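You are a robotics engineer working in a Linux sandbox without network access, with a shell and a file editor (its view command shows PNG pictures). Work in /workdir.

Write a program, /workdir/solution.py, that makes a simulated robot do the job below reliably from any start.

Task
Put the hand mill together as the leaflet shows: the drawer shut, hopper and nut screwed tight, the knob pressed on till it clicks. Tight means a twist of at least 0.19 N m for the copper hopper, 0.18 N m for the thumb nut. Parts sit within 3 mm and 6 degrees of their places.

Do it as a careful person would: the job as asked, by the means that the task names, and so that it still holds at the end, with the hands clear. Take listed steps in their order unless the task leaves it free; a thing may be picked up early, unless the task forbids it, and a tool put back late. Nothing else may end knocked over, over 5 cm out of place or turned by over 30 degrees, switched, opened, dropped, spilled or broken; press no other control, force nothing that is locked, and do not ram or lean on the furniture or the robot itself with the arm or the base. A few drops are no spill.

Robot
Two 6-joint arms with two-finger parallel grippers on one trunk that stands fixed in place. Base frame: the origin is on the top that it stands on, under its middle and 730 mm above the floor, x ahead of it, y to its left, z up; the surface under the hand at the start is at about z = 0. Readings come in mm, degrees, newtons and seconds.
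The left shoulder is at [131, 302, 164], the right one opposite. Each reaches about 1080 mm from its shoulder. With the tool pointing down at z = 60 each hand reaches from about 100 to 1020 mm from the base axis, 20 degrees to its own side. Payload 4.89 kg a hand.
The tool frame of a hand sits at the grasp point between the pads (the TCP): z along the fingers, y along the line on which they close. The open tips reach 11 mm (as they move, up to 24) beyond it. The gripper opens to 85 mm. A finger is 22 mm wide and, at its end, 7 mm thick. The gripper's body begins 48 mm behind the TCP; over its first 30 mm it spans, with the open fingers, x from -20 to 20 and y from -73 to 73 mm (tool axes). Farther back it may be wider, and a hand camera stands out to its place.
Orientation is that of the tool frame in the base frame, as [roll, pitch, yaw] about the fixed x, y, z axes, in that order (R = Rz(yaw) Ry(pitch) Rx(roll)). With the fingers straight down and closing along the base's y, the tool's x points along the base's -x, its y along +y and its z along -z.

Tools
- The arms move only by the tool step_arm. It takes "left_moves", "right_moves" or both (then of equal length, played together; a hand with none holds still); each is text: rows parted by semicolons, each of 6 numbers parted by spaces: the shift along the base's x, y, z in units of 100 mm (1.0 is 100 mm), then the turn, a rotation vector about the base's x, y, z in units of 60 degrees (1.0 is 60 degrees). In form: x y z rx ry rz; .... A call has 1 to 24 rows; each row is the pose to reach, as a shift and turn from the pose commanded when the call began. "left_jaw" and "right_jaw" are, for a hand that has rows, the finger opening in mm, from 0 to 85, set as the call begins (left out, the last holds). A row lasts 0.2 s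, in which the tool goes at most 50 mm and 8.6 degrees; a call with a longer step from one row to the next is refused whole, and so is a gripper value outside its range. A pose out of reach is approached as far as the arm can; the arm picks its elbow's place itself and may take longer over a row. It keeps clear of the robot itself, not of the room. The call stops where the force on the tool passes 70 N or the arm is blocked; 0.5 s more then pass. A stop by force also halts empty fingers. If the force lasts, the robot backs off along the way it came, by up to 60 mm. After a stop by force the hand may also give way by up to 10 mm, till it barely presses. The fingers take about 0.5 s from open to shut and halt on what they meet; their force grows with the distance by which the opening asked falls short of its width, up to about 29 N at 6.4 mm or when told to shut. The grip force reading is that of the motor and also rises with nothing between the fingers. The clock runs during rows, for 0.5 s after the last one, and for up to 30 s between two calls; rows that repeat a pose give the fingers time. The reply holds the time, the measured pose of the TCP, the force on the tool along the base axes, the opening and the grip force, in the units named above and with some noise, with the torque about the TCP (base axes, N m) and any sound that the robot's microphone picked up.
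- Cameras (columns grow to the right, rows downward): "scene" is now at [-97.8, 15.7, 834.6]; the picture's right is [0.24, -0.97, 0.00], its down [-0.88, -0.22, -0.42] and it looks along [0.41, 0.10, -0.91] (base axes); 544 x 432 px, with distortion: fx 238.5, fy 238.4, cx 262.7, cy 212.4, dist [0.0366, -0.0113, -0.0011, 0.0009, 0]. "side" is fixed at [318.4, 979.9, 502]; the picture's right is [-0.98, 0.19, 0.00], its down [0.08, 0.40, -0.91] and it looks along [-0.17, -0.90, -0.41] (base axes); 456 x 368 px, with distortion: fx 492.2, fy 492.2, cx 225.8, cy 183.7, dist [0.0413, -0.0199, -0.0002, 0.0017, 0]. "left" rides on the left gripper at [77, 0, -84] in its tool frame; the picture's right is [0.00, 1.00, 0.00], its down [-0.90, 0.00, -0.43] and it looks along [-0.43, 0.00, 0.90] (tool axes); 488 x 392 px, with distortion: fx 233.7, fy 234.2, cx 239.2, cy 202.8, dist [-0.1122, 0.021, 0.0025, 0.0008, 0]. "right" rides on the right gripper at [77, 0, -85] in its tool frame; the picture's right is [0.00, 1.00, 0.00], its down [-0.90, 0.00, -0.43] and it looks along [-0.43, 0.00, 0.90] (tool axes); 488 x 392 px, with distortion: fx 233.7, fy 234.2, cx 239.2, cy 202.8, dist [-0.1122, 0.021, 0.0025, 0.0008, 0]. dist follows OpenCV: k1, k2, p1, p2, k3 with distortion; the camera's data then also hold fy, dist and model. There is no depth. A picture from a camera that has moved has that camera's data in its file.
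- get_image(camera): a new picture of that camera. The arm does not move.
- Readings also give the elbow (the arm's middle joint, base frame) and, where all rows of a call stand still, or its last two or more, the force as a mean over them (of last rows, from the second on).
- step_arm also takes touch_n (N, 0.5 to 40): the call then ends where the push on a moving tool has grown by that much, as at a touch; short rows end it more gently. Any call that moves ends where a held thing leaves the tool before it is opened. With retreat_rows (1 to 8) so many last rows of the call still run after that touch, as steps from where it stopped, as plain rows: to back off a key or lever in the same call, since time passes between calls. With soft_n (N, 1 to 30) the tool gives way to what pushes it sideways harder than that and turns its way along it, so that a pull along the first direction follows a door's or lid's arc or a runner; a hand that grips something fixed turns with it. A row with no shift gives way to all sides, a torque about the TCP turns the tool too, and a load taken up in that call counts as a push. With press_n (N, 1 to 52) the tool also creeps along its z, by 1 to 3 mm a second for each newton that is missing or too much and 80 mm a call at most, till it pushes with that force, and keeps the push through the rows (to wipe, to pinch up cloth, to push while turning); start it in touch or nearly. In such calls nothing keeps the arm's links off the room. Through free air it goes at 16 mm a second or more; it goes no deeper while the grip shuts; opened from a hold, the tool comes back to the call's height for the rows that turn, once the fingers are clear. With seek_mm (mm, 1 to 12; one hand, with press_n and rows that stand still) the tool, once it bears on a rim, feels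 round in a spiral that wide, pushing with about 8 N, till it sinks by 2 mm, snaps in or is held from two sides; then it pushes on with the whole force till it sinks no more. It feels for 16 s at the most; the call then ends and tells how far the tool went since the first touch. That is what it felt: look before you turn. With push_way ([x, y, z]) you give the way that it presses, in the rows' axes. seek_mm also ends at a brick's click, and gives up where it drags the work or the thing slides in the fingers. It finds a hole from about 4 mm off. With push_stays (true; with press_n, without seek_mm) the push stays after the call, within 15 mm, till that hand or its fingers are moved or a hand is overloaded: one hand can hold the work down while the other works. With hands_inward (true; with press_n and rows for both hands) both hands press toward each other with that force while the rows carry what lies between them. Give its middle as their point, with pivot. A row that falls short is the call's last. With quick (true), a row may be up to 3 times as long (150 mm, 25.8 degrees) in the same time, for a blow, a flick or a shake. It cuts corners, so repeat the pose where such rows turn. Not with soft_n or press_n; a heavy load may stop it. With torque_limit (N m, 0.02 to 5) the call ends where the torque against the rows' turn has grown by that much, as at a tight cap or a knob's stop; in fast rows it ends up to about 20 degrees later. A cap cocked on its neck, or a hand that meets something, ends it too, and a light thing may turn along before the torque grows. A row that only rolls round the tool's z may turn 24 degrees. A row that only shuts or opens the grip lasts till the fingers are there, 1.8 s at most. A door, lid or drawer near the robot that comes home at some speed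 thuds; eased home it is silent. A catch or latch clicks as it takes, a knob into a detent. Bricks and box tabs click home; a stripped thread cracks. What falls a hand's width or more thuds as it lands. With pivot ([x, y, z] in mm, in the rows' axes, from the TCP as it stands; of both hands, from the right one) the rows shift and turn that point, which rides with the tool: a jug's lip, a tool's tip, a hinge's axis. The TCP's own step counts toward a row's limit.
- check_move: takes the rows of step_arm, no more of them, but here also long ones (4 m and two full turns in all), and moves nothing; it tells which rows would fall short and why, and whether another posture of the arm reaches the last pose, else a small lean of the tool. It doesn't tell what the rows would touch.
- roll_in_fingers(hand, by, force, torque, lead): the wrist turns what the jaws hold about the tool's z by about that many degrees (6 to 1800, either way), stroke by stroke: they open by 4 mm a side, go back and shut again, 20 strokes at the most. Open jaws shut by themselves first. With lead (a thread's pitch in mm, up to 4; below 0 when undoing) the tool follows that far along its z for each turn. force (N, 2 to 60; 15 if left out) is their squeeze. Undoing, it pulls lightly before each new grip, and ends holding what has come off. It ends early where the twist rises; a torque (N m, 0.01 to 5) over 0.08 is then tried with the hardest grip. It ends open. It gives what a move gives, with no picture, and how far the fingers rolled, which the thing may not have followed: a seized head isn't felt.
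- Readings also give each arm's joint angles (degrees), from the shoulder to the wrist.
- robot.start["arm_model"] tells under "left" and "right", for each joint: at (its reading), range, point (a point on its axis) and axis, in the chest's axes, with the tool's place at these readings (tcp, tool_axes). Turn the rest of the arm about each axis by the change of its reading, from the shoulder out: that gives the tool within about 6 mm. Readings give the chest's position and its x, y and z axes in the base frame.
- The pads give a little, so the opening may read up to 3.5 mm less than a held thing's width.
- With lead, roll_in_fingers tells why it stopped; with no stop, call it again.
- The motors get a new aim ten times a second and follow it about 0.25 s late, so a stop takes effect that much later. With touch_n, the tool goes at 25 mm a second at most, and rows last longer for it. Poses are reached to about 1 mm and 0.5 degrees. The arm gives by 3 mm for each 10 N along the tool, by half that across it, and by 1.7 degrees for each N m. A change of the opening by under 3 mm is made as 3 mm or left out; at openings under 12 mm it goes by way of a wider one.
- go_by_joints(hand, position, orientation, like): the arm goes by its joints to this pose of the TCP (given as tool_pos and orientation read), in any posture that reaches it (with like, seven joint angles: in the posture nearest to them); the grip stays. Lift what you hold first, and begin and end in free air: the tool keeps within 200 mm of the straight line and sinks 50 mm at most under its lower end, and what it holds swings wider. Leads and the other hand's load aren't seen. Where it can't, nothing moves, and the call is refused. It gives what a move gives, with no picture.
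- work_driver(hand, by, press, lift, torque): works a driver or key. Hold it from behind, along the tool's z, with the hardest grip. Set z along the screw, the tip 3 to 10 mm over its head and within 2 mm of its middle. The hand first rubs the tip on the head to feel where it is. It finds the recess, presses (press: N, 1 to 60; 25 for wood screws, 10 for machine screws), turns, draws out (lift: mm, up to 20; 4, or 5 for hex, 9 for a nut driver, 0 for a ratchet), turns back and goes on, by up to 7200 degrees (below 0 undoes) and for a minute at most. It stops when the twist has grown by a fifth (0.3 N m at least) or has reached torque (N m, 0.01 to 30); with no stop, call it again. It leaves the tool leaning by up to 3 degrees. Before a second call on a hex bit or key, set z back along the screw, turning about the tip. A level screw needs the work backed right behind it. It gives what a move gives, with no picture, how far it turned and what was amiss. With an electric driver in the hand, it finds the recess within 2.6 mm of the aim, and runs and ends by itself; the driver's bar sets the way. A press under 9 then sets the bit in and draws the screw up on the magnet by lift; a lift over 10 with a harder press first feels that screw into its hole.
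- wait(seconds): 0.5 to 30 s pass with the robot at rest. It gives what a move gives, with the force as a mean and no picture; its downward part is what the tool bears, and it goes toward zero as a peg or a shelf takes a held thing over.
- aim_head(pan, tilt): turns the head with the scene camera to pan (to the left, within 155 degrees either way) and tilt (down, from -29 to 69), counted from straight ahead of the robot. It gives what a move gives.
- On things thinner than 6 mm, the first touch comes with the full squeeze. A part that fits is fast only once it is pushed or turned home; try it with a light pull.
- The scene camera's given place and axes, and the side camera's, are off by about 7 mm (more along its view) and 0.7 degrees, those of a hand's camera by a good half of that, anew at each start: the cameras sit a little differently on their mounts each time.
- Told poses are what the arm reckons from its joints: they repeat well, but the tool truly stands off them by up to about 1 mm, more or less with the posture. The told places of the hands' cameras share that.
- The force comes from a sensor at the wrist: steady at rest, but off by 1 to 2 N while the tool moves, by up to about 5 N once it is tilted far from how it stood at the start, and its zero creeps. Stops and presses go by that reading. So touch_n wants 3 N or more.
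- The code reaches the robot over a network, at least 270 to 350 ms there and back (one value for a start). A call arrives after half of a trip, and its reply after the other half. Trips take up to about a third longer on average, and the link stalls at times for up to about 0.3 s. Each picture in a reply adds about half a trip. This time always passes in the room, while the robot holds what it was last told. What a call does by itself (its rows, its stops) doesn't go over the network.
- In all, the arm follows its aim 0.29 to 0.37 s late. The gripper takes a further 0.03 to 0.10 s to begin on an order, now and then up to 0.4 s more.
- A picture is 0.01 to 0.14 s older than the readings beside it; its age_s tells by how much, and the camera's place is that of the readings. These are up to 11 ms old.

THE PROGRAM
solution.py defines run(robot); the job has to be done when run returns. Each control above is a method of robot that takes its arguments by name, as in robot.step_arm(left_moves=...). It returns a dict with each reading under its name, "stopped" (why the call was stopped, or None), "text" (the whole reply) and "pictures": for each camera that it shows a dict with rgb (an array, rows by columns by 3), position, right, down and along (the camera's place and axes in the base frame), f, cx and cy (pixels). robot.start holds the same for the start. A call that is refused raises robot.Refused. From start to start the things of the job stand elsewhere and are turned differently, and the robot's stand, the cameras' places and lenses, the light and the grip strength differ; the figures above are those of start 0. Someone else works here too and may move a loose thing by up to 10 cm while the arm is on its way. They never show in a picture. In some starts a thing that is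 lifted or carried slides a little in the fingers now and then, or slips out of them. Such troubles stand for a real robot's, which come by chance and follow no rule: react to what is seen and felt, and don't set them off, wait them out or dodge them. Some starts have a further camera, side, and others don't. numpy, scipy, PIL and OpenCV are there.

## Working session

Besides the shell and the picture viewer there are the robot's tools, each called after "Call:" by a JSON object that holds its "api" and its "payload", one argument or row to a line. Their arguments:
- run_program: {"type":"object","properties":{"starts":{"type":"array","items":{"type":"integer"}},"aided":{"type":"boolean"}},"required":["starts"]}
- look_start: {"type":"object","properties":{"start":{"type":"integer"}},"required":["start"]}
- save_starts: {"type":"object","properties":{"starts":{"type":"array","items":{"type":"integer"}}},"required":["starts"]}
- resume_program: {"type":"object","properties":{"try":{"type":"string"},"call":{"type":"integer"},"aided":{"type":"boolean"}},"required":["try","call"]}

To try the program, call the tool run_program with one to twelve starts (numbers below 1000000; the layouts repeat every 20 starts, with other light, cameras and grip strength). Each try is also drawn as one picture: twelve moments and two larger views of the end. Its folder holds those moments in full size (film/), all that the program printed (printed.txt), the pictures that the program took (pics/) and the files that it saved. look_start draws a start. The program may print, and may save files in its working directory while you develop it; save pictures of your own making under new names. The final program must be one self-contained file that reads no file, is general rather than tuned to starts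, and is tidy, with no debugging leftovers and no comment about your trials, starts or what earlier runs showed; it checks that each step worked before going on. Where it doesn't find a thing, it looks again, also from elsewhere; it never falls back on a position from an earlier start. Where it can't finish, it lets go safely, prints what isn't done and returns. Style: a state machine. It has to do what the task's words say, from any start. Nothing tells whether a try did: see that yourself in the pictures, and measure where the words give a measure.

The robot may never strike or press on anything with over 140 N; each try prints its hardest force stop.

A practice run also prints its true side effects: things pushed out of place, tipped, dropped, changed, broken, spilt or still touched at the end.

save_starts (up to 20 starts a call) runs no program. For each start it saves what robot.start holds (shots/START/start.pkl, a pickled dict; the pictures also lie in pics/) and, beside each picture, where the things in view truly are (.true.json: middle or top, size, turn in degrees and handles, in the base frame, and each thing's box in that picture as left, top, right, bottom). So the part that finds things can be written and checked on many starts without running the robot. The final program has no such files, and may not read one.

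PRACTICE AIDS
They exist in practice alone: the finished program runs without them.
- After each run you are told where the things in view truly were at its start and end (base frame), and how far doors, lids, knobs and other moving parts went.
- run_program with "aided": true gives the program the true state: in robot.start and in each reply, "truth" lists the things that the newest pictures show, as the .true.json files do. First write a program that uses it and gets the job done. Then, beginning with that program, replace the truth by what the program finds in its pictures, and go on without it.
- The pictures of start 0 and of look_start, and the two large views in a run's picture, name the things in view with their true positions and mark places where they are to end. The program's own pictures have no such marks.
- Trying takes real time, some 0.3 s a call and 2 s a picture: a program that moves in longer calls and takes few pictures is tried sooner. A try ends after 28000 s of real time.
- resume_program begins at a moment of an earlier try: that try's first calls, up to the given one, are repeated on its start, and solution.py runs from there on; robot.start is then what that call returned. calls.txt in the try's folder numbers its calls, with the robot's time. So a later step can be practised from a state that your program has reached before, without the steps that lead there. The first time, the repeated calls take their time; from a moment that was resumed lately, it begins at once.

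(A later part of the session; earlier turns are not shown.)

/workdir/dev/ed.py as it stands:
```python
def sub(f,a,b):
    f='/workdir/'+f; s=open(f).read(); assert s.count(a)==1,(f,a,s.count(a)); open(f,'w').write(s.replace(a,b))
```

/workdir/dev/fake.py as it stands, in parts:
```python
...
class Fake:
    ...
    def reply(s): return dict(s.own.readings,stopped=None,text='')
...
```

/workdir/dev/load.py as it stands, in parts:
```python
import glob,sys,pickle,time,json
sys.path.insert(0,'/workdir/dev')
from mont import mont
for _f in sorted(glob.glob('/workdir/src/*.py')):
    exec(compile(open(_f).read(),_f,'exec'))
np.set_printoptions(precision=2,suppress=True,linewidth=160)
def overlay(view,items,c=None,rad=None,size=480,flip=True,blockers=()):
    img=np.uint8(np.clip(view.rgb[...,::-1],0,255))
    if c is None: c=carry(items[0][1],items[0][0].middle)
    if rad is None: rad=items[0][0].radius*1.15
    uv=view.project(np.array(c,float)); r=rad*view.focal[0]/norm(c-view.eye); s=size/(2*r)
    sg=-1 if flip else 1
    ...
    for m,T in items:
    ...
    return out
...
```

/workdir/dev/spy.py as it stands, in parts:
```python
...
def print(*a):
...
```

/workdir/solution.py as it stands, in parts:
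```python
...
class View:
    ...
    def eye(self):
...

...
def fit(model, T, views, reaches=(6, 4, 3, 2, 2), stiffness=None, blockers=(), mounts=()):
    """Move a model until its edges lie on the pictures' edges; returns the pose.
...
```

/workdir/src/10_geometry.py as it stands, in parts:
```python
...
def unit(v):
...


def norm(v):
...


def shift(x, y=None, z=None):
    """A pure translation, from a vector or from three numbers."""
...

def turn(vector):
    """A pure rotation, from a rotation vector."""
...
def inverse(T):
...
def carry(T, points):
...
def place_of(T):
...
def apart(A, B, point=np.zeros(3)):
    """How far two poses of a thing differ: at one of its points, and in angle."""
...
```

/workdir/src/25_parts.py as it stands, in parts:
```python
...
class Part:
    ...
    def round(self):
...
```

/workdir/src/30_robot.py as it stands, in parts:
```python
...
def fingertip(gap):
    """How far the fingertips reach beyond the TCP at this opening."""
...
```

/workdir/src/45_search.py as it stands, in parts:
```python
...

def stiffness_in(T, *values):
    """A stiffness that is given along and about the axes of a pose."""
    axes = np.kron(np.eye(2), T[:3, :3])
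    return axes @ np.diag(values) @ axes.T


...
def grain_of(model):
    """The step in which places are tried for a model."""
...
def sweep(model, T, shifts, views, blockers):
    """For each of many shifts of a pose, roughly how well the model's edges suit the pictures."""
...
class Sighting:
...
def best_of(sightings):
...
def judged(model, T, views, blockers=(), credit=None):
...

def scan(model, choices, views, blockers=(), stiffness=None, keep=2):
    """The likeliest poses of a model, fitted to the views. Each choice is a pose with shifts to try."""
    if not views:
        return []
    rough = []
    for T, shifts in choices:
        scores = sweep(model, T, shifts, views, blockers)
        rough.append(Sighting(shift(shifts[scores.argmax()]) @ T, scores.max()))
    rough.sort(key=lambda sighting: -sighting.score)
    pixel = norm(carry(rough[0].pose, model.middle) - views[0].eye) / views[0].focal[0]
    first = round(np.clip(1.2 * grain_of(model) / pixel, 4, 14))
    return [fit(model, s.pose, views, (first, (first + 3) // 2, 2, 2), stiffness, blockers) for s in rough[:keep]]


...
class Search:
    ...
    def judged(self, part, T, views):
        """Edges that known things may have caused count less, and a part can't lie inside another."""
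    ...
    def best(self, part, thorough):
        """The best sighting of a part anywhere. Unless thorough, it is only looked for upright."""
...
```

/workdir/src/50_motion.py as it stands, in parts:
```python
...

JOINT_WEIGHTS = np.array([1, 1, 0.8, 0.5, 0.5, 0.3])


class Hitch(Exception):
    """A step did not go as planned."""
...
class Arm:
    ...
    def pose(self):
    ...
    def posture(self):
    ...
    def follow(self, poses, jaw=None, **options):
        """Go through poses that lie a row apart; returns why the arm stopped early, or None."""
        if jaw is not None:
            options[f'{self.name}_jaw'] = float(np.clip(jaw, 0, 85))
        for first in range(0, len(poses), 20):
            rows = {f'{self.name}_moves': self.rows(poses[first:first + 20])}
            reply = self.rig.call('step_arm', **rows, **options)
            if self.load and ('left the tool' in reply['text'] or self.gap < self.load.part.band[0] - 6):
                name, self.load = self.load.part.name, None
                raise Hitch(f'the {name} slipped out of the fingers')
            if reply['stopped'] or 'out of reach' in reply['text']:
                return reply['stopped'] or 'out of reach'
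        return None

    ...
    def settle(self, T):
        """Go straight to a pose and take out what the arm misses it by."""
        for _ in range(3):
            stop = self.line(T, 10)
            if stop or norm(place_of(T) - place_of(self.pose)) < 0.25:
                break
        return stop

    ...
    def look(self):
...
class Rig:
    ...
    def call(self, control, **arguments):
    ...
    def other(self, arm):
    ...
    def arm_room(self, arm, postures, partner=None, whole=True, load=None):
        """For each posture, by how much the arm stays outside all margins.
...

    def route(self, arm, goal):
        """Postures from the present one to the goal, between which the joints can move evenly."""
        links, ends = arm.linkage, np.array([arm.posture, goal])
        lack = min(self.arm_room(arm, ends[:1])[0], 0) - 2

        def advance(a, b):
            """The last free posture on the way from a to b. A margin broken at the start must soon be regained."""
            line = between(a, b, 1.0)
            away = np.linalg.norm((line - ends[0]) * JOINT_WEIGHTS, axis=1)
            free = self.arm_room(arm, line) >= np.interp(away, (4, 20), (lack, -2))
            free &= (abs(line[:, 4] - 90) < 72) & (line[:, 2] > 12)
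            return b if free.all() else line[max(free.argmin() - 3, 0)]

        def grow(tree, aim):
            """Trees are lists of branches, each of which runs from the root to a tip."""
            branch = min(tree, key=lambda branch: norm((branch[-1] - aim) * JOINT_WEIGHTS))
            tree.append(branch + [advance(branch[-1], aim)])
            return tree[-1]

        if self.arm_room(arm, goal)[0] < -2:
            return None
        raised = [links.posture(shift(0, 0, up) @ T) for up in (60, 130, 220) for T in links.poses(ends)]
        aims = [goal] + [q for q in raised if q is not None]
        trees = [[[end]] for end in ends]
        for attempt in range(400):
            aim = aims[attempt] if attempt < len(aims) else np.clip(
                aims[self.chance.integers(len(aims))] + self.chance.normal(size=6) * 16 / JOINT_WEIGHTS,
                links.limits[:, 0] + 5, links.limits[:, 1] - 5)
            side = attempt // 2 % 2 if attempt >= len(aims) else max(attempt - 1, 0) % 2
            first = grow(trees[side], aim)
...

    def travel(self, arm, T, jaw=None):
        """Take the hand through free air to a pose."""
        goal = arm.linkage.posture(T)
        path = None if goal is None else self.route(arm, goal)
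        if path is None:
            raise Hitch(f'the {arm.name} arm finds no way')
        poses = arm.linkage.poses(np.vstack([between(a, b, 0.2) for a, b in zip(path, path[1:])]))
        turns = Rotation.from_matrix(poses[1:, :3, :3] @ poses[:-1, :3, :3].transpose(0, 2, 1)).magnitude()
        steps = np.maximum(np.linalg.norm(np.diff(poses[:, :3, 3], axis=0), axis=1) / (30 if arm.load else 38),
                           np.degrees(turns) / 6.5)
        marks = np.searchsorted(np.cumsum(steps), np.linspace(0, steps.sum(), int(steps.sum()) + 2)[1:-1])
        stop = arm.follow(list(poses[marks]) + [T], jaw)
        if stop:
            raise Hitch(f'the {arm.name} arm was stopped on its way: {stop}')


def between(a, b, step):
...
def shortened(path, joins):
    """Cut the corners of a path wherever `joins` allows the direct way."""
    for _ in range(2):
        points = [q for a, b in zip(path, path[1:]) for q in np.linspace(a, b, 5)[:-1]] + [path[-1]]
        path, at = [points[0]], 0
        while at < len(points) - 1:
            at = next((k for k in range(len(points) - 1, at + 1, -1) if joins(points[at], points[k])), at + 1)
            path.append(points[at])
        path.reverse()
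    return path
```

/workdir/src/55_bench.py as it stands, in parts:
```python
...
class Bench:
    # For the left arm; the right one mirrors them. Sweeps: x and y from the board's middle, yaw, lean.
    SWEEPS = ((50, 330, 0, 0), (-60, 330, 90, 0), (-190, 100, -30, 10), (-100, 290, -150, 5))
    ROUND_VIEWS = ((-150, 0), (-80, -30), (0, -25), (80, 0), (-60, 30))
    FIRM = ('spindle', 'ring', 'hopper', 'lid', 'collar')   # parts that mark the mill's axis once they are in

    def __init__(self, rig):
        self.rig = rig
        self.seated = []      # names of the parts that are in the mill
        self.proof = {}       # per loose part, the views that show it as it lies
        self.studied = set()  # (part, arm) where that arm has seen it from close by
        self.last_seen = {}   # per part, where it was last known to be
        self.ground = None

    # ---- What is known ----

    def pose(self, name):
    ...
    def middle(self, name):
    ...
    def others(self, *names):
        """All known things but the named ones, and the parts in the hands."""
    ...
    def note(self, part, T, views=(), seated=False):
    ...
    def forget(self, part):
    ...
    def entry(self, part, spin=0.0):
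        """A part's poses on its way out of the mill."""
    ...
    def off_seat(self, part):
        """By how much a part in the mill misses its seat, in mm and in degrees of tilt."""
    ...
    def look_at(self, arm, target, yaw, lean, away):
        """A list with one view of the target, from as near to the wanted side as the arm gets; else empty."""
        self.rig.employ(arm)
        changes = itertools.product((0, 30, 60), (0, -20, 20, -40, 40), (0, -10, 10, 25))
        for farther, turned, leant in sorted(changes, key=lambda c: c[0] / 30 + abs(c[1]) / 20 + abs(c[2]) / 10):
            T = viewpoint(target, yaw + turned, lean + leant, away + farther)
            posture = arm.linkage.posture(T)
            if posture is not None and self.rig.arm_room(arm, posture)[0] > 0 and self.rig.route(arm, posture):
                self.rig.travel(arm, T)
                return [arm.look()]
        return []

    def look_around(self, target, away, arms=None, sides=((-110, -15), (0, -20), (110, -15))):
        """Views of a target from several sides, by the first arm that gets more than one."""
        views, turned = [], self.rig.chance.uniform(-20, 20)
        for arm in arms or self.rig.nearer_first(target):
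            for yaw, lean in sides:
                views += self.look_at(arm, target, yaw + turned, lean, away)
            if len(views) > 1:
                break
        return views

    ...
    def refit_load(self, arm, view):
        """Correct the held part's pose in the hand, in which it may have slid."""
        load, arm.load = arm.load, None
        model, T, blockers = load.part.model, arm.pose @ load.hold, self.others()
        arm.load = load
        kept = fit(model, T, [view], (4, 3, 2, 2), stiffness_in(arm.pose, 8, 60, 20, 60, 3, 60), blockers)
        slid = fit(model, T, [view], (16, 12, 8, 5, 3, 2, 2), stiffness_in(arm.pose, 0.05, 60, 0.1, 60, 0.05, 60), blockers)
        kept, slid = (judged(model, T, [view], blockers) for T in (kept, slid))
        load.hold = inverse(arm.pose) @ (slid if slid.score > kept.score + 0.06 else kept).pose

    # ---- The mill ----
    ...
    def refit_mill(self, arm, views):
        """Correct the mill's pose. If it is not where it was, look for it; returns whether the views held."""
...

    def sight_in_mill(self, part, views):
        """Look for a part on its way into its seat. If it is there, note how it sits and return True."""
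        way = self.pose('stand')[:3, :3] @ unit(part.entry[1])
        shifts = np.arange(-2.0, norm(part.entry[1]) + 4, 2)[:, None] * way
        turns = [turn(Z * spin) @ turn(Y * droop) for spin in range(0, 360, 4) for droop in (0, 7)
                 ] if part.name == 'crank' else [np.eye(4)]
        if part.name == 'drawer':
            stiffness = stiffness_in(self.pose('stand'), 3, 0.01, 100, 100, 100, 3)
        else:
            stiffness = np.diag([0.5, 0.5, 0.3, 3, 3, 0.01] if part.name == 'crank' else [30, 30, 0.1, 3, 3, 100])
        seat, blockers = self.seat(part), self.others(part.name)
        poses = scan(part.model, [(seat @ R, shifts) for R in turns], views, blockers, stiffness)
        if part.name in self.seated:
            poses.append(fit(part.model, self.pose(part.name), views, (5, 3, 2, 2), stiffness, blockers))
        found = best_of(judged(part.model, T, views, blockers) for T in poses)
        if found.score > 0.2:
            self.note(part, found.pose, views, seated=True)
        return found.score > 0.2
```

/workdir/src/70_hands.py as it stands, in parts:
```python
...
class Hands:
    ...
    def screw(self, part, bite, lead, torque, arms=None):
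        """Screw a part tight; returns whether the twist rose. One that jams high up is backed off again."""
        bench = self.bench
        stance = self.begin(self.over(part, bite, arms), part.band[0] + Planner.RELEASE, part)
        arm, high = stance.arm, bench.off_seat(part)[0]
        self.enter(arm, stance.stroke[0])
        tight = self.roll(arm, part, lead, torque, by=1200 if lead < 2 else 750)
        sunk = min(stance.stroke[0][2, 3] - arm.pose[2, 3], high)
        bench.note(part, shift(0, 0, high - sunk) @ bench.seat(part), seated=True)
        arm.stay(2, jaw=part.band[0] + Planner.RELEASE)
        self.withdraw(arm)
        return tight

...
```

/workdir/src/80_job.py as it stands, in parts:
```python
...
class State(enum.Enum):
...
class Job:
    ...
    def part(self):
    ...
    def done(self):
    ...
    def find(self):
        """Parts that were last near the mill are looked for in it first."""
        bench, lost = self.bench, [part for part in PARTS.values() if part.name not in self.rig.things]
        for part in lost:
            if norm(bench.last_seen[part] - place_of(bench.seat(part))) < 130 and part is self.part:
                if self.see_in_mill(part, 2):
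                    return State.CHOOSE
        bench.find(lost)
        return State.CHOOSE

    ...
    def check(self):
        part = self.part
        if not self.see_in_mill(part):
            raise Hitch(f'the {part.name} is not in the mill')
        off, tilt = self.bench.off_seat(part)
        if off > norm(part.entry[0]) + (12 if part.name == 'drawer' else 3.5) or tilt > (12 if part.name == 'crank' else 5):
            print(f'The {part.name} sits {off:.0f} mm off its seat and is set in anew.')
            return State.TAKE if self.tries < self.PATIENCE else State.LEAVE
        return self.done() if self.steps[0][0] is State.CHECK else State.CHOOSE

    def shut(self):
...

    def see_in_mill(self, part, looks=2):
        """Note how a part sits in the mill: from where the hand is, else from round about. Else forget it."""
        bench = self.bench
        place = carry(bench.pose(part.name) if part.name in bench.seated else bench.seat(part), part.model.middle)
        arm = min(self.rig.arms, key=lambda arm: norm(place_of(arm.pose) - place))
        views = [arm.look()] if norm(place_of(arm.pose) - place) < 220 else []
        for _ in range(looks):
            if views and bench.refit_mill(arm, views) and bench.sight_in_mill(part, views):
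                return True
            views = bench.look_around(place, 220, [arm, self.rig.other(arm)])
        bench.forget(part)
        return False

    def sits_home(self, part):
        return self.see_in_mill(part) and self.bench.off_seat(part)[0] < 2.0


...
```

```bash
cd /workdir; cat dev/ed.py dev/dry.py dev/fake.py dev/st.py | head -120; tail -60 runs/039*/log.txt | cut -c1-200 | head -70
```

```text
def sub(f,a,b):
    f='/workdir/'+f; s=open(f).read(); assert s.count(a)==1,(f,a,s.count(a)); open(f,'w').write(s.replace(a,b))
from fake import *
SC={}
for f in sorted(glob.glob('/workdir/dev/scenes*.pkl')): SC.update(pickle.load(open(f,'rb')))
def scene(s):
    job=Job(Fake(9)); rig,b=job.rig,job.bench; d=SC[s]
    for a in rig.arms: put(a,a.home)
    rig.things.update(board=(BOARD,d['board']),stand=(STAND,d['stand']))
    for k,T in enumerate(d['leaflets']): rig.things[f'leaflet {k}']=(EASEL,T)
    x,y,_=place_of(d['board']); rig.bounds[:,1],rig.bounds[1,0]=(y-640,y+690),x+365
    b.map_ground()
    for n,p in PARTS.items(): b.note(p,d[n])
    return job
def lean(T): return round(angle_between(T[:3,2],-Z)*(1 if T[2,0]>0 else -1))
def dry(s):
    job=scene(s); rig,b,pl,h=job.rig,job.bench,job.planner,job.hands; row=[]
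    def begin(plan,gap,*parts):
        st=plan(None); row.append('[%s]'%(st and st.arm.name[0])); raise Hitch('x')
    h.begin=begin
    def attempt(f,*a):
        try: f(*a)
        except Hitch: pass
    for n,p in PARTS.items():
        t0=time.time(); fav=pl.direction_to_hold() if n=='crank' else None
        if n=='crank': row.append('dir %s'%(fav and round(wrapped(fav+bearing(b.pose('stand')[:3,0])))))
        for k in range(5):
            tk=pl.next_move(p,fav)
            if tk is None: row.append(n+' FAILED'); b.note(p,b.seat(p),seated=True); break
            q=tk.load.part; b.forget(q)
            goal,clear=pl.placing(tk.arm,tk.load,tk.aside or pl.seat_goals(q,fav))
            b.note(q,goal.path[0] if tk.aside else b.seat(q,goal.spin),seated=not tk.aside)
            row.append('%s%s %s %d>%d'%(q.name[:3],'(aside)' if tk.aside else '',tk.arm.name[0],lean(tk.pose),lean(goal.path[0]@inverse(tk.load.hold))))
            if not tk.aside: break
        if n=='drawer': b.note(p,b.entry(p)[0],seated=True); attempt(h.push_drawer,8); b.note(p,b.seat(p),seated=True)
        if n=='hopper': attempt(h.screw,p,16,2,.26)
        if n=='nut':
            attempt(h.tighten_nut,.25); attempt(h.turn_crank,0); b.note(PARTS['crank'],b.seat(PARTS['crank']),seated=True)
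        if n=='knob': attempt(h.press_knob)
        if time.time()-t0>6: row[-1]+=' t%.0f'%(time.time()-t0)
    print(s,'|'.join(row),flush=True)
if __name__=='__main__':
    t0=time.time(); print({n:len(grips(p)) for n,p in PARTS.items()},'t%.0f'%(time.time()-t0))
    for s in sys.argv[1:] or SC: dry(s)
from load import *
exec(open('/workdir/dev/aid.py').read()); exec(open('/workdir/dev/const9.py').read())
class Fake:
    """kinematic stand-in: jumps to the last row"""
    class Refused(Exception): pass
    def __init__(s,n):
        s.start=pickle.load(open(f'/workdir/shots/{n}/start.pkl','rb'))
        T={}
        for f in glob.glob(f'/workdir/shots/{n}/pics/*.true.json'):
            d=json.load(open(f))
            for t in (d if isinstance(d,list) else d['things']): T[t['name']]=t
        T.setdefault('blue board',dict(name='blue board',centre=T['hand mill stand']['centre'],yaw=-90))
        s.start['truth']=list(T.values())
        s.own=Rig(s); s.rows=0
    def reply(s): return dict(s.own.readings,stopped=None,text='')
    def step_arm(s,**k):
        for arm in s.own.arms:
            m=k.get(arm.name+'_moves')
            if m:
                s.rows+=m.count(';')+1
                r=np.array(m.split(';')[-1].split(),float); T=turn(r[3:]*60)@arm.pose; T[:3,3]=place_of(arm.pose)+r[:3]*100
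                put(arm,T,k.get(arm.name+'_jaw',arm.gap))
        return s.reply()
    def get_image(s,camera): return dict(s.reply(),pictures=s.start['pictures'])
def put(arm,T,gap=85):
    q=arm.linkage.posture(T); r=arm.rig.readings; h=arm.name
    r[h+'_tool_pos']=place_of(T); r[h+'_orientation']=Rotation.from_matrix(T[:3,:3]).as_euler('xyz',degrees=True); r[h+'_joint angles']=np.insert(q,2,0); r[h+'_finger_gap']=gap
# offline access to pickled states:  from st import *; job=state(run,n)
from fake import *
exec(compile(open('/workdir/dev/spy.py').read(),'spy','exec'))
def folder(run): return glob.glob(f'/workdir/runs/{run:03d}_*')[0]
def state(run,n):
    global SPY
    SPY=Spy(Fake(9)); job=load_state(f'{folder(run)}/state_{n}.pkl'); SPY.robot.own=job.rig; return job
def view(job,run,n): return load_view(job,folder(run),n)
print=_print
    #370 note nut [313.5, 52.2, 180.8] seated off 0.0
    #376 mill left True [314.3, 50.9] -89.9 err [-0.7, -0.1, -0.2] tilt 0/0 yaw 0.1 sc 0.62
    #376 note nut [314.3, 51.0, 180.7] seated off 0.2 err [-0.7, -0.0, -1.3] tilt 0/0 sc 0.49 0.49
[TIGHTEN nut] #376 t 938 cpu 70
    #378 mill left True [313.6, 50.7] -87.9 err [-1.5, -0.9, -0.2] tilt 0/0 yaw 2.1 sc 0.52
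    #378 note crank [333.2, 84.3, 175.4] seated off 1.4 err [-0.8, 0.3, 2.4] tilt 0/2 yaw 0.1 sc 0.32 0.29 0.11
    #385 mill right True [314.3, 52.8] -90.1 err [-0.9, 1.8, 0.0] tilt 0/0 yaw -0.1 sc 0.58
    #385 note nut [314.2, 52.9, 179.2] seated off 2.7 err [-0.8, 1.9, -2.8] tilt 0/0 sc 0.23 0.25
      #390 roll_in_fingers right {'by': 1200, 'lead': 1, 'torque': 0.25} at [314.1, 51.4, 200.2] F [0.4, 0.3, -0.4]: the twist at the wrist rose to the torque asked for | fingers rolled: 231.0 / strok
    #390 note nut [314.3, 52.8, 183.4] seated off 1.5
    #396 mill left True [315.1, 53.0] -91.6 err [-0.3, 2.5, 0.5] tilt 0/0 yaw -1.6 sc 0.33
    #396 note nut [315.2, 53.1, 181.7] seated off 2.6 err [1.2, 2.1, 0.7] tilt 0/0 sc 0.50 0.49
[TIGHTEN nut] #396 t 997 cpu 72
    #398 mill left True [315.5, 53.5] -89.1 err [-0.7, 2.2, 2.1] tilt 0/0 yaw 0.9 sc 0.30
    #398 NOT in mill crank sc 0.10 0.03 0.11
Hitch: the crank is not to be seen in the mill
[RECOVER nut] #398 t 999 cpu 73
[TIGHTEN nut] #398 t 999 cpu 73
    #400 mill left True [321.5, 54.4] -89.9 err [2.7, 3.4, 7.3] tilt 0/0 yaw 0.1 sc 0.27
    #400 NOT in mill crank sc 0.03 0.03 0.05
Hitch: the crank is not to be seen in the mill
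[RECOVER nut] #400 t 1002 cpu 74
[TIGHTEN nut] #400 t 1002 cpu 74
Hitch: the mill is not to be seen
[RECOVER nut] #409 t 1026 cpu 76
[TIGHTEN nut] #409 t 1026 cpu 76
Hitch: step_arm was refused: row 6 steps farther than a row can; nothing moved
[RECOVER nut] #410 t 1026 cpu 76
[TIGHTEN nut] #410 t 1026 cpu 76
Hitch: step_arm was refused: row 6 steps farther than a row can; nothing moved
[RECOVER nut] #411 t 1026 cpu 76
[TIGHTEN nut] #411 t 1026 cpu 76
Hitch: step_arm was refused: row 6 steps farther than a row can; nothing moved
[RECOVER nut] #412 t 1026 cpu 76
[TIGHTEN nut] #412 t 1026 cpu 76
Hitch: step_arm was refused: row 6 steps farther than a row can; nothing moved
[RECOVER nut] #413 t 1026 cpu 77
[TIGHTEN nut] #413 t 1026 cpu 77
Hitch: step_arm was refused: row 6 steps farther than a row can; nothing moved
[RECOVER nut] #414 t 1026 cpu 77
[TIGHTEN nut] #414 t 1026 cpu 77
Hitch: step_arm was refused: row 6 steps farther than a row can; nothing moved
[RECOVER nut] #415 t 1026 cpu 77
[TIGHTEN nut] #415 t 1026 cpu 77
Hitch: step_arm was refused: row 6 steps farther than a row can; nothing moved
[RECOVER nut] #416 t 1026 cpu 77
[TIGHTEN nut] #416 t 1026 cpu 77
Hitch: step_arm was refused: row 6 steps farther than a row can; nothing moved
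[RECOVER nut] #417 t 1026 cpu 78
[TIGHTEN nut] #417 t 1026 cpu 78
Hitch: step_arm was refused: row 6 steps farther than a row can; nothing moved
[RECOVER nut] #418 t 1026 cpu 78
[LEAVE nut] #418 t 1026 cpu 78
Not done: screw the nut tight on the held crank
Not done: turn the crank to its place
Not done: put the knob in
Not done: press the knob on till it clicks
Not done: put the brush in
Not done: look the mill over
END #420 t 1038 cpu 78
```

```bash
cd /workdir/dev; cat > /tmp/e1.py <<'EOF'
from ed import sub
# stiffness about a pivot
sub('src/45_search.py','''def stiffness_in(T, *values):
    """A stiffness that is given along and about the axes of a pose."""
    axes = np.kron(np.eye(2), T[:3, :3])
    return axes @ np.diag(values) @ axes.T
''','''def stiffness_in(T, values, lever=np.zeros(3)):
    """A stiffness given along and about the axes of a pose, for the point at `lever` from the model's middle."""
    axes = np.kron(np.eye(2), T[:3, :3].T)
    axes[:3, 3:] = np.radians(np.cross(lever, np.eye(3))) @ axes[3:, 3:]
    return axes.T @ np.diag(values) @ axes
''')
sub('src/55_bench.py','''        kept = fit(model, T, [view], (4, 3, 2, 2), stiffness_in(arm.pose, 8, 60, 20, 60, 3, 60), blockers)
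        slid = fit(model, T, [view], (16, 12, 8, 5, 3, 2, 2), stiffness_in(arm.pose, 0.05, 60, 0.1, 60, 0.05, 60), blockers)
        kept, slid = (judged(model, T, [view], blockers) for T in (kept, slid))
        load.hold = inverse(arm.pose) @ (slid if slid.score > kept.score + 0.06 else kept).pose
''','''        lever = inverse(arm.pose)[:3, :3] @ (carry(arm.pose, (0, 0, fingertip(arm.gap) - 6)) - carry(T, model.middle))
        kept, slid = (judged(model, fit(model, T, [view], reaches, stiffness_in(arm.pose, values, lever), blockers),
                             [view], blockers)
                      for reaches, values in (((5, 3, 2, 2), (20, 200, 40, 100, 2, 100)),
                                              ((16, 12, 8, 5, 3, 2, 2), (0.05, 200, 0.1, 100, 0.05, 100))))
        load.hold = inverse(arm.pose) @ (slid if slid.score > max(kept.score + 0.12, 0.3) else kept).pose
''')
s=open('/workdir/src/55_bench.py').read()
i=s.index('    def sight_in_mill')
s=s[:i]+'''    def sight_in_mill(self, part, views):
        """Look for a part on its way into its seat. If it is there, note how it sits and return True.

        How far in it is, is taken as it was felt unless the views clearly show otherwise.
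        """
        model, seat, blockers = part.model, self.seat(part), self.others(part.name)
        shifts = np.arange(-2.0, norm(part.entry[1]) + 4, 2)[:, None] * (seat[:3, :3] @ unit(part.entry[1]))
        turns = [np.eye(4)]
        if part.name == 'crank':
            turns = [turn(Z * spin) @ turn(Y * droop) for spin in range(0, 360, 4) for droop in (0, 7)]
        play = np.array(self.PLAY.get(part.name, (30, 30, 0.1, 3, 3, 100)), float)

        def sighting(T, values):
            T = fit(model, T, views, (5, 3, 2, 2), stiffness_in(T, values, -model.middle), blockers)
            return judged(model, T, views, blockers)

        found = best_of(sighting(T, play) for T in likeliest(model, [(seat @ R, shifts) for R in turns], views, blockers))
        if part.name in self.seated:
            T = self.pose(part.name)
            found = best_of([found, sighting(T, play)])
            felt = sighting(T, np.r_[np.maximum(play[:3], 30), play[3:]])
            found = found if found.score > felt.score + 0.08 else felt
        if found.score > 0.2:
            self.note(part, found.pose, views, seated=True)
        return found.score > 0.2
'''
open('/workdir/src/55_bench.py','w').write(s)
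sub('src/55_bench.py','''that mark the mill's axis once they are in
''','''that mark the mill's axis once they are in
    # How stiffly the mill holds a part, along and about the part's axes, where it is not just free to rise.
    PLAY = {'drawer': (3, 0.01, 100, 100, 100, 3), 'crank': (30, 30, 0.3, 10, 0.5, 0.01),
            'knob': (3, 3, 0.1, 3, 3, 100), 'brush': (10, 10, 0.1, 0.3, 0.3, 100)}
''')
sub('src/45_search.py','''def scan(model, choices, views, blockers=(), stiffness=None, keep=2):
    """The likeliest poses of a model, fitted to the views. Each choice is a pose with shifts to try."""
    if not views:
        return []
    rough = []
    for T, shifts in choices:
        scores = sweep(model, T, shifts, views, blockers)
        rough.append(Sighting(shift(shifts[scores.argmax()]) @ T, scores.max()))
    rough.sort(key=lambda sighting: -sighting.score)
    pixel = norm(carry(rough[0].pose, model.middle) - views[0].eye) / views[0].focal[0]
    first = round(np.clip(1.2 * grain_of(model) / pixel, 4, 14))
    return [fit(model, s.pose, views, (first, (first + 3) // 2, 2, 2), stiffness, blockers) for s in rough[:keep]]
''','''def likeliest(model, choices, views, blockers, keep=2):
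    """The poses of a model that suit the views best. Each choice is a pose with shifts to try."""
    rough = []
    for T, shifts in choices if views else ():
        scores = sweep(model, T, shifts, views, blockers)
        rough.append(Sighting(shift(shifts[scores.argmax()]) @ T, scores.max()))
    return [sighting.pose for sighting in sorted(rough, key=lambda sighting: -sighting.score)[:keep]]


def scan(model, choices, views, blockers=(), stiffness=None, keep=2):
    """The likeliest poses of a model, fitted to the views."""
    for T in likeliest(model, choices, views, blockers, keep):
        pixel = norm(carry(T, model.middle) - views[0].eye) / views[0].focal[0]
        first = round(np.clip(1.2 * grain_of(model) / pixel, 4, 14))
        yield fit(model, T, views, (first, (first + 3) // 2, 2, 2), stiffness, blockers)
''')
# travel
sub('src/50_motion.py','''    def travel(self, arm, T, jaw=None):
        """Take the hand through free air to a pose."""
        goal = arm.linkage.posture(T)
        path = None if goal is None else self.route(arm, goal)
        if path is None:
            raise Hitch(f'the {arm.name} arm finds no way')
        poses = arm.linkage.poses(np.vstack([between(a, b, 0.2) for a, b in zip(path, path[1:])]))
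        turns = Rotation.from_matrix(poses[1:, :3, :3] @ poses[:-1, :3, :3].transpose(0, 2, 1)).magnitude()
        steps = np.maximum(np.linalg.norm(np.diff(poses[:, :3, 3], axis=0), axis=1) / (30 if arm.load else 38),
                           np.degrees(turns) / 6.5)
        marks = np.searchsorted(np.cumsum(steps), np.linspace(0, steps.sum(), int(steps.sum()) + 2)[1:-1])
        stop = arm.follow(list(poses[marks]) + [T], jaw)
        if stop:
            raise Hitch(f'the {arm.name} arm was stopped on its way: {stop}')
''','''    def gets_to(self, arm, T, jaw=None):
        """Take the hand through free air to a pose; returns False if there is no way.

        Where the robot shies from itself, a way with wider margins is tried.
        """
        goal = arm.linkage.posture(T)
        for caution in () if goal is None else (0, 15, 35):
            path = self.route(arm, goal, caution)
            if path is None:
                break
            stop = arm.follow(paced(arm.linkage, path, 30 if arm.load else 38) + [T], jaw)
            if stop is None:
                return True
            if stop != OUT_OF_REACH:
                raise Hitch(f'the {arm.name} arm was stopped on its way: {stop}')
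        return False

    def travel(self, arm, T, jaw=None):
        if not self.gets_to(arm, T, jaw):
            raise Hitch(f'the {arm.name} arm finds no way')


def paced(linkage, path, pace):
    """The hand's poses along a path of postures, a row apart."""
    poses = linkage.poses(np.vstack([between(a, b, 0.2) for a, b in zip(path, path[1:])]))
    turns = Rotation.from_matrix(poses[1:, :3, :3] @ poses[:-1, :3, :3].transpose(0, 2, 1)).magnitude()
    steps = np.maximum(np.linalg.norm(np.diff(poses[:, :3, 3], axis=0), axis=1) / pace, np.degrees(turns) / 6.5)
    return list(poses[np.searchsorted(np.cumsum(steps), np.linspace(0, steps.sum(), int(steps.sum()) + 2)[1:-1])])
''')
sub('src/50_motion.py','''            if reply['stopped'] or 'out of reach' in reply['text']:
                return reply['stopped'] or 'out of reach'
''','''            if reply['stopped'] or OUT_OF_REACH in reply['text']:
                return reply['stopped'] or OUT_OF_REACH
''')
sub('src/50_motion.py','''JOINT_WEIGHTS = np.array([1, 1, 0.8, 0.5, 0.5, 0.3])
''','''JOINT_WEIGHTS = np.array([1, 1, 0.8, 0.5, 0.5, 0.3])
OUT_OF_REACH = 'out of reach'
''')
sub('src/50_motion.py','''    def route(self, arm, goal):
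        """Postures from the present one to the goal, between which the joints can move evenly."""
        links, ends = arm.linkage, np.array([arm.posture, goal])
        lack = min(self.arm_room(arm, ends[:1])[0], 0) - 2

        def advance(a, b):
            """The last free posture on the way from a to b. A margin broken at the start must soon be regained."""
            line = between(a, b, 1.0)
            away = np.linalg.norm((line - ends[0]) * JOINT_WEIGHTS, axis=1)
            free = self.arm_room(arm, line) >= np.interp(away, (4, 20), (lack, -2))
''','''    def route(self, arm, goal, caution=0.0):
        """Postures from the present one to the goal, between which the joints can move evenly."""
        links, ends = arm.linkage, np.array([arm.posture, goal])
        rooms = np.minimum(self.arm_room(arm, ends), caution) - 2

        def advance(a, b):
            """The last free posture on the way from a to b. Only near the ends may it have as little room as they."""
            line = between(a, b, 1.0)
            least = [np.interp(np.linalg.norm((line - end) * JOINT_WEIGHTS, axis=1), (4, 20), (room, caution - 2))
                     for end, room in zip(ends, rooms)]
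            free = self.arm_room(arm, line) >= np.minimum(*least)
''')
sub('src/50_motion.py','''        if self.arm_room(arm, goal)[0] < -2:
            return None
''','''        if rooms[1] < -4:
            return None
''')
sub('src/55_bench.py','''            if posture is not None and self.rig.arm_room(arm, posture)[0] > 0 and self.rig.route(arm, posture):
                self.rig.travel(arm, T)
                return [arm.look()]
''','''            if posture is not None and self.rig.arm_room(arm, posture)[0] > 0 and self.rig.gets_to(arm, T):
                return [arm.look()]
''')
sub('src/70_hands.py','''        for _ in range(2):
            text = self.rig.call('roll_in_fingers', hand=arm.name, by=by, lead=lead, torque=torque)['text']''','''        for _ in range(3):
            text = self.rig.call('roll_in_fingers', hand=arm.name, by=by, lead=lead, torque=torque)['text']''')
sub('src/70_hands.py','by=1200 if lead < 2 else 750','by=1000 if lead < 2 else 600')
sub('src/80_job.py','''    def see_in_mill(self, part, looks=2):
        """Note how a part sits in the mill: from where the hand is, else from round about. Else forget it."""
        bench = self.bench
        place = carry(bench.pose(part.name) if part.name in bench.seated else bench.seat(part), part.model.middle)
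        arm = min(self.rig.arms, key=lambda arm: norm(place_of(arm.pose) - place))
        views = [arm.look()] if norm(place_of(arm.pose) - place) < 220 else []
        for _ in range(looks):
            if views and bench.refit_mill(arm, views) and bench.sight_in_mill(part, views):
                return True
            views = bench.look_around(place, 220, [arm, self.rig.other(arm)])
        bench.forget(part)
        return False

    def sits_home(self, part):
        return self.see_in_mill(part) and self.bench.off_seat(part)[0] < 2.0
''','''    def see_in_mill(self, part, as_expected=lambda: True):
        """Note how a part sits in the mill, or forget it if it is not there; returns whether it is.

        A look from where the hand is will do if it shows what is expected; else there are looks from round about.
        """
        bench = self.bench
        place = carry(bench.pose(part.name) if part.name in bench.seated else bench.seat(part), part.model.middle)
        arm = min(self.rig.arms, key=lambda arm: norm(place_of(arm.pose) - place))
        if norm(place_of(arm.pose) - place) < 220:
            views = [arm.look()]
            if bench.refit_mill(arm, views) and bench.sight_in_mill(part, views) and as_expected():
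                return True
        for _ in range(2):
            views = bench.look_around(place, 210, [arm, self.rig.other(arm)], bench.LOW_SIDES)
            if views and bench.refit_mill(arm, views) and bench.sight_in_mill(part, views):
                return True
        bench.forget(part)
        return False

    def sits_within(self, part, limit):
        """Whether a part is seen to sit straight in the mill, at most this far from its seat."""
        def sits():
            off, tilt = self.bench.off_seat(part)
            return off < limit and tilt < (12 if part.name in ('crank', 'knob') else 6)

        return self.see_in_mill(part, sits) and sits()

    def sits_home(self, part):
        return self.sits_within(part, 2.2)
''')
sub('src/80_job.py','''        if not self.see_in_mill(part):
            raise Hitch(f'the {part.name} is not in the mill')
        off, tilt = self.bench.off_seat(part)
        if off > norm(part.entry[0]) + (12 if part.name == 'drawer' else 3.5) or tilt > (12 if part.name == 'crank' else 5):
            print(f'The {part.name} sits {off:.0f} mm off its seat and is set in anew.')
            return State.TAKE if self.tries < self.PATIENCE else State.LEAVE
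        return self.done() if self.steps[0][0] is State.CHECK else State.CHOOSE
''','''        if self.sits_within(part, norm(part.entry[0]) + (12 if part.name == 'drawer' else 3)):
            return self.done() if self.steps[0][0] is State.CHECK else State.CHOOSE
        if part.name not in self.bench.seated:
            raise Hitch(f'the {part.name} is not in the mill')
        print(f'The {part.name} sits {self.bench.off_seat(part)[0]:.0f} mm off its seat and is set in anew.')
        return State.TAKE if self.tries < self.PATIENCE else State.LEAVE
''')
sub('src/80_job.py','if self.see_in_mill(part, 2):','if self.see_in_mill(part):')
sub('src/55_bench.py','''    FIRM = (''','''    SIDES, LOW_SIDES = ((-110, -15), (0, -20), (110, -15)), ((-100, 25), (0, -20), (100, 25))
    FIRM = (''')
sub('src/55_bench.py','sides=((-110, -15), (0, -20), (110, -15))):','sides=SIDES):')
EOF
python3 /tmp/e1.py; grep -n "stiffness_in\|scan(" ../src/*.py; cat aid.py | head -30
```

```text
../src/45_search.py:8:def stiffness_in(T, *values):
../src/45_search.py:111:def scan(model, choices, views, blockers=(), stiffness=None, keep=2):
../src/45_search.py:128:    return best_of(judged(model, T, views, blockers) for T in scan(model, choices, views, (), UPRIGHT, keep=3))
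../src/45_search.py:233:            best = best_of([best] + [self.settled(part, T, views) for T in scan(model, choices, views, self.known)])
../src/55_bench.py:237:        kept = fit(model, T, [view], (4, 3, 2, 2), stiffness_in(arm.pose, 8, 60, 20, 60, 3, 60), blockers)
../src/55_bench.py:238:        slid = fit(model, T, [view], (16, 12, 8, 5, 3, 2, 2), stiffness_in(arm.pose, 0.05, 60, 0.1, 60, 0.05, 60), blockers)
../src/55_bench.py:279:            stiffness = stiffness_in(self.pose('stand'), 3, 0.01, 100, 100, 100, 3)
../src/55_bench.py:283:        poses = scan(part.model, [(seat @ R, shifts) for R in turns], views, blockers, stiffness)
import pickle,time
np.set_printoptions(precision=2,suppress=True,linewidth=160)
TRUE_MODELS={'hand mill stand':STAND,'spice drawer':DRAWER,'cone spindle':SPINDLE,'grinding ring':RING,'copper hopper':HOPPER,'hopper lid':LID,'setting collar':COLLAR,'mill crank':CRANK,'thumb nut':NUT,'crank knob':KNOB,'mill brush':BRUSH}
def tpose(t):
    n=t['name']; c=np.array(t['centre'],float); R=turn(Z*t['yaw'])
    if 'leaflet' in n: return EASEL, shift(c*(1,1,0))@R@turn(90*Z)@shift(-96.5,0,0)
    if 'board' in n: return BOARD, shift(c*(1,1,0))@R@turn(90*Z)
    m=TRUE_MODELS[n]; return m, shift(c)@R@shift(-m.middle)
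class Aid:
    def __init__(s,robot):
        s.rig=Rig(robot); s.truth={}; s.shots=[]; s.take(robot.start)
        s.L,s.R=s.rig.arms
        call=s.rig.call
        def logged(*a,**k):
            o=call(*a,**k); s.take(o); return o
        s.rig.call=logged
    def take(s,o):
        for t in o.get('truth',[]): s.truth[t['name']]=t
    def fill(s,skip=()):
        for n,t in s.truth.items():
            if n in skip: s.rig.things.pop(n,None)
            elif n in TRUE_MODELS or 'leaflet' in n or 'board' in n: s.rig.things[n]=tpose(t)
        b=s.truth['blue board']['centre']; s.rig.bounds[1,0]=b[0]+375; s.rig.bounds[0,1]=b[1]-650; s.rig.bounds[1,1]=b[1]+700
    def shot(s,arm,tag=''):
        pic=dict(s.rig.call('get_image',camera=arm.name)['pictures'][arm.name])
        pic.update(tag=tag,cam=arm.name,T=arm.pose,gap=arm.gap,truth=dict(s.truth),oT=s.rig.other(arm).pose,ogap=s.rig.other(arm).gap,q=arm.posture,oq=s.rig.other(arm).posture); s.shots.append(pic)
    def save(s): pickle.dump(s.shots,open('shots.pkl','wb'))
    def say(s,arm,tag):
        o=s.rig.readings; h=arm.name
        print(tag,'t=%.0f'%o['time_s'],o[h+'_tool_pos'],o[h+'_orientation'],'F',o[h+'_force'],'T',o[h+'_wrist_torque'],'gap',o[h+'_finger_gap'],o[h+'_grip_force'],[l[:150] for l in s.rig.reply['text'].split('\n') if not l.startswith(('time_s','left_','right_','chest','head pan','left joints','right joints'))])Traceback (most recent call last):
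  File "/tmp/e1.py", line 1, in <module>
    from ed import sub
ModuleNotFoundError: No module named 'ed'
```

```bash
cd /workdir/dev; export PYTHONPATH=/workdir/dev; python3 /tmp/e1.py && cd .. && ./go && python3 -c "import solution"
```

```text
Traceback (most recent call last):
  File "<string>", line 1, in <module>
    import solution
  File "/workdir/solution.py", line 8, in <module>
    import cv2
ModuleNotFoundError: No module named 'cv2'
```

Call:
{"api": "run_program", "payload": {
  "starts": [9],
  "aided": true
}}

```text
start 9: the program ran to its end; ended at 1515 s after 643 calls; force stops 0; side effects: none; picture: runs/040_start9/film.png
truly, at the start (base frame, mm): hand mill stand middle [300.0, 50.0, 50.0], turned -90.0 degrees; spice drawer middle [252.0, 200.0, 30.0], turned -90.0 degrees; cone spindle middle [238.0, 336.0, 67.0], turned -23.0 degrees; grinding ring middle [385.0, 334.0, 24.0], turned 123.0 degrees; hopper lid middle [359.0, -137.0, 21.0], turned -24.0 degrees; setting collar middle [187.0, -239.0, 17.0], turned -16.0 degrees; mill crank middle [295.0, -123.0, 23.0], turned -90.0 degrees; mill brush middle [240.0, -218.0, 51.0], turned -90.0 degrees; copper hopper middle [380.0, 200.0, 42.0], turned -90.0 degrees; thumb nut middle [272.0, -259.0, 21.0], turned 142.0 degrees; crank knob middle [173.0, -61.0, 28.0], turned -4.0 degrees; lunch jar leaflet middle [577.0, 270.0, 133.0], turned -90.0 degrees; hand mill leaflet middle [557.0, -235.0, 133.0], turned -92.0 degrees; blue board middle [300.0, 50.0, 6.0], turned -90.0 degrees
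truly, at the end (base frame, mm): hand mill stand middle [300.0, 50.0, 50.0], turned -90.0 degrees; spice drawer middle [297.0, 49.0, 42.0], turned -90.0 degrees; cone spindle middle [315.0, 51.0, 129.0], turned -95.0 degrees; grinding ring middle [315.0, 50.0, 92.0], turned 78.0 degrees; hopper lid middle [315.0, 50.0, 143.0], turned -68.0 degrees; setting collar middle [315.0, 51.0, 158.0], turned -87.0 degrees; mill crank middle [315.0, 13.0, 174.0], turned -90.0 degrees; mill brush middle [240.0, -218.0, 51.0], turned -90.0 degrees; copper hopper middle [315.0, 50.0, 110.0], turned -107.0 degrees; thumb nut middle [315.0, 51.0, 181.0], turned -3.0 degrees; crank knob middle [315.0, -27.0, 189.0], turned 31.0 degrees; lunch jar leaflet middle [577.0, 270.0, 133.0], turned -90.0 degrees; hand mill leaflet middle [557.0, -235.0, 133.0], turned -92.0 degrees
Hitch: the crank slipped out of the fingers
Hitch: the crank is not to be seen
Hitch: the crank is not to be seen
Hitch: the crank is not to be seen
Not done: press the knob on till it clicks
Not done: put the brush in
Not done: look the mill over
END #643 t 1515 cpu 80
```

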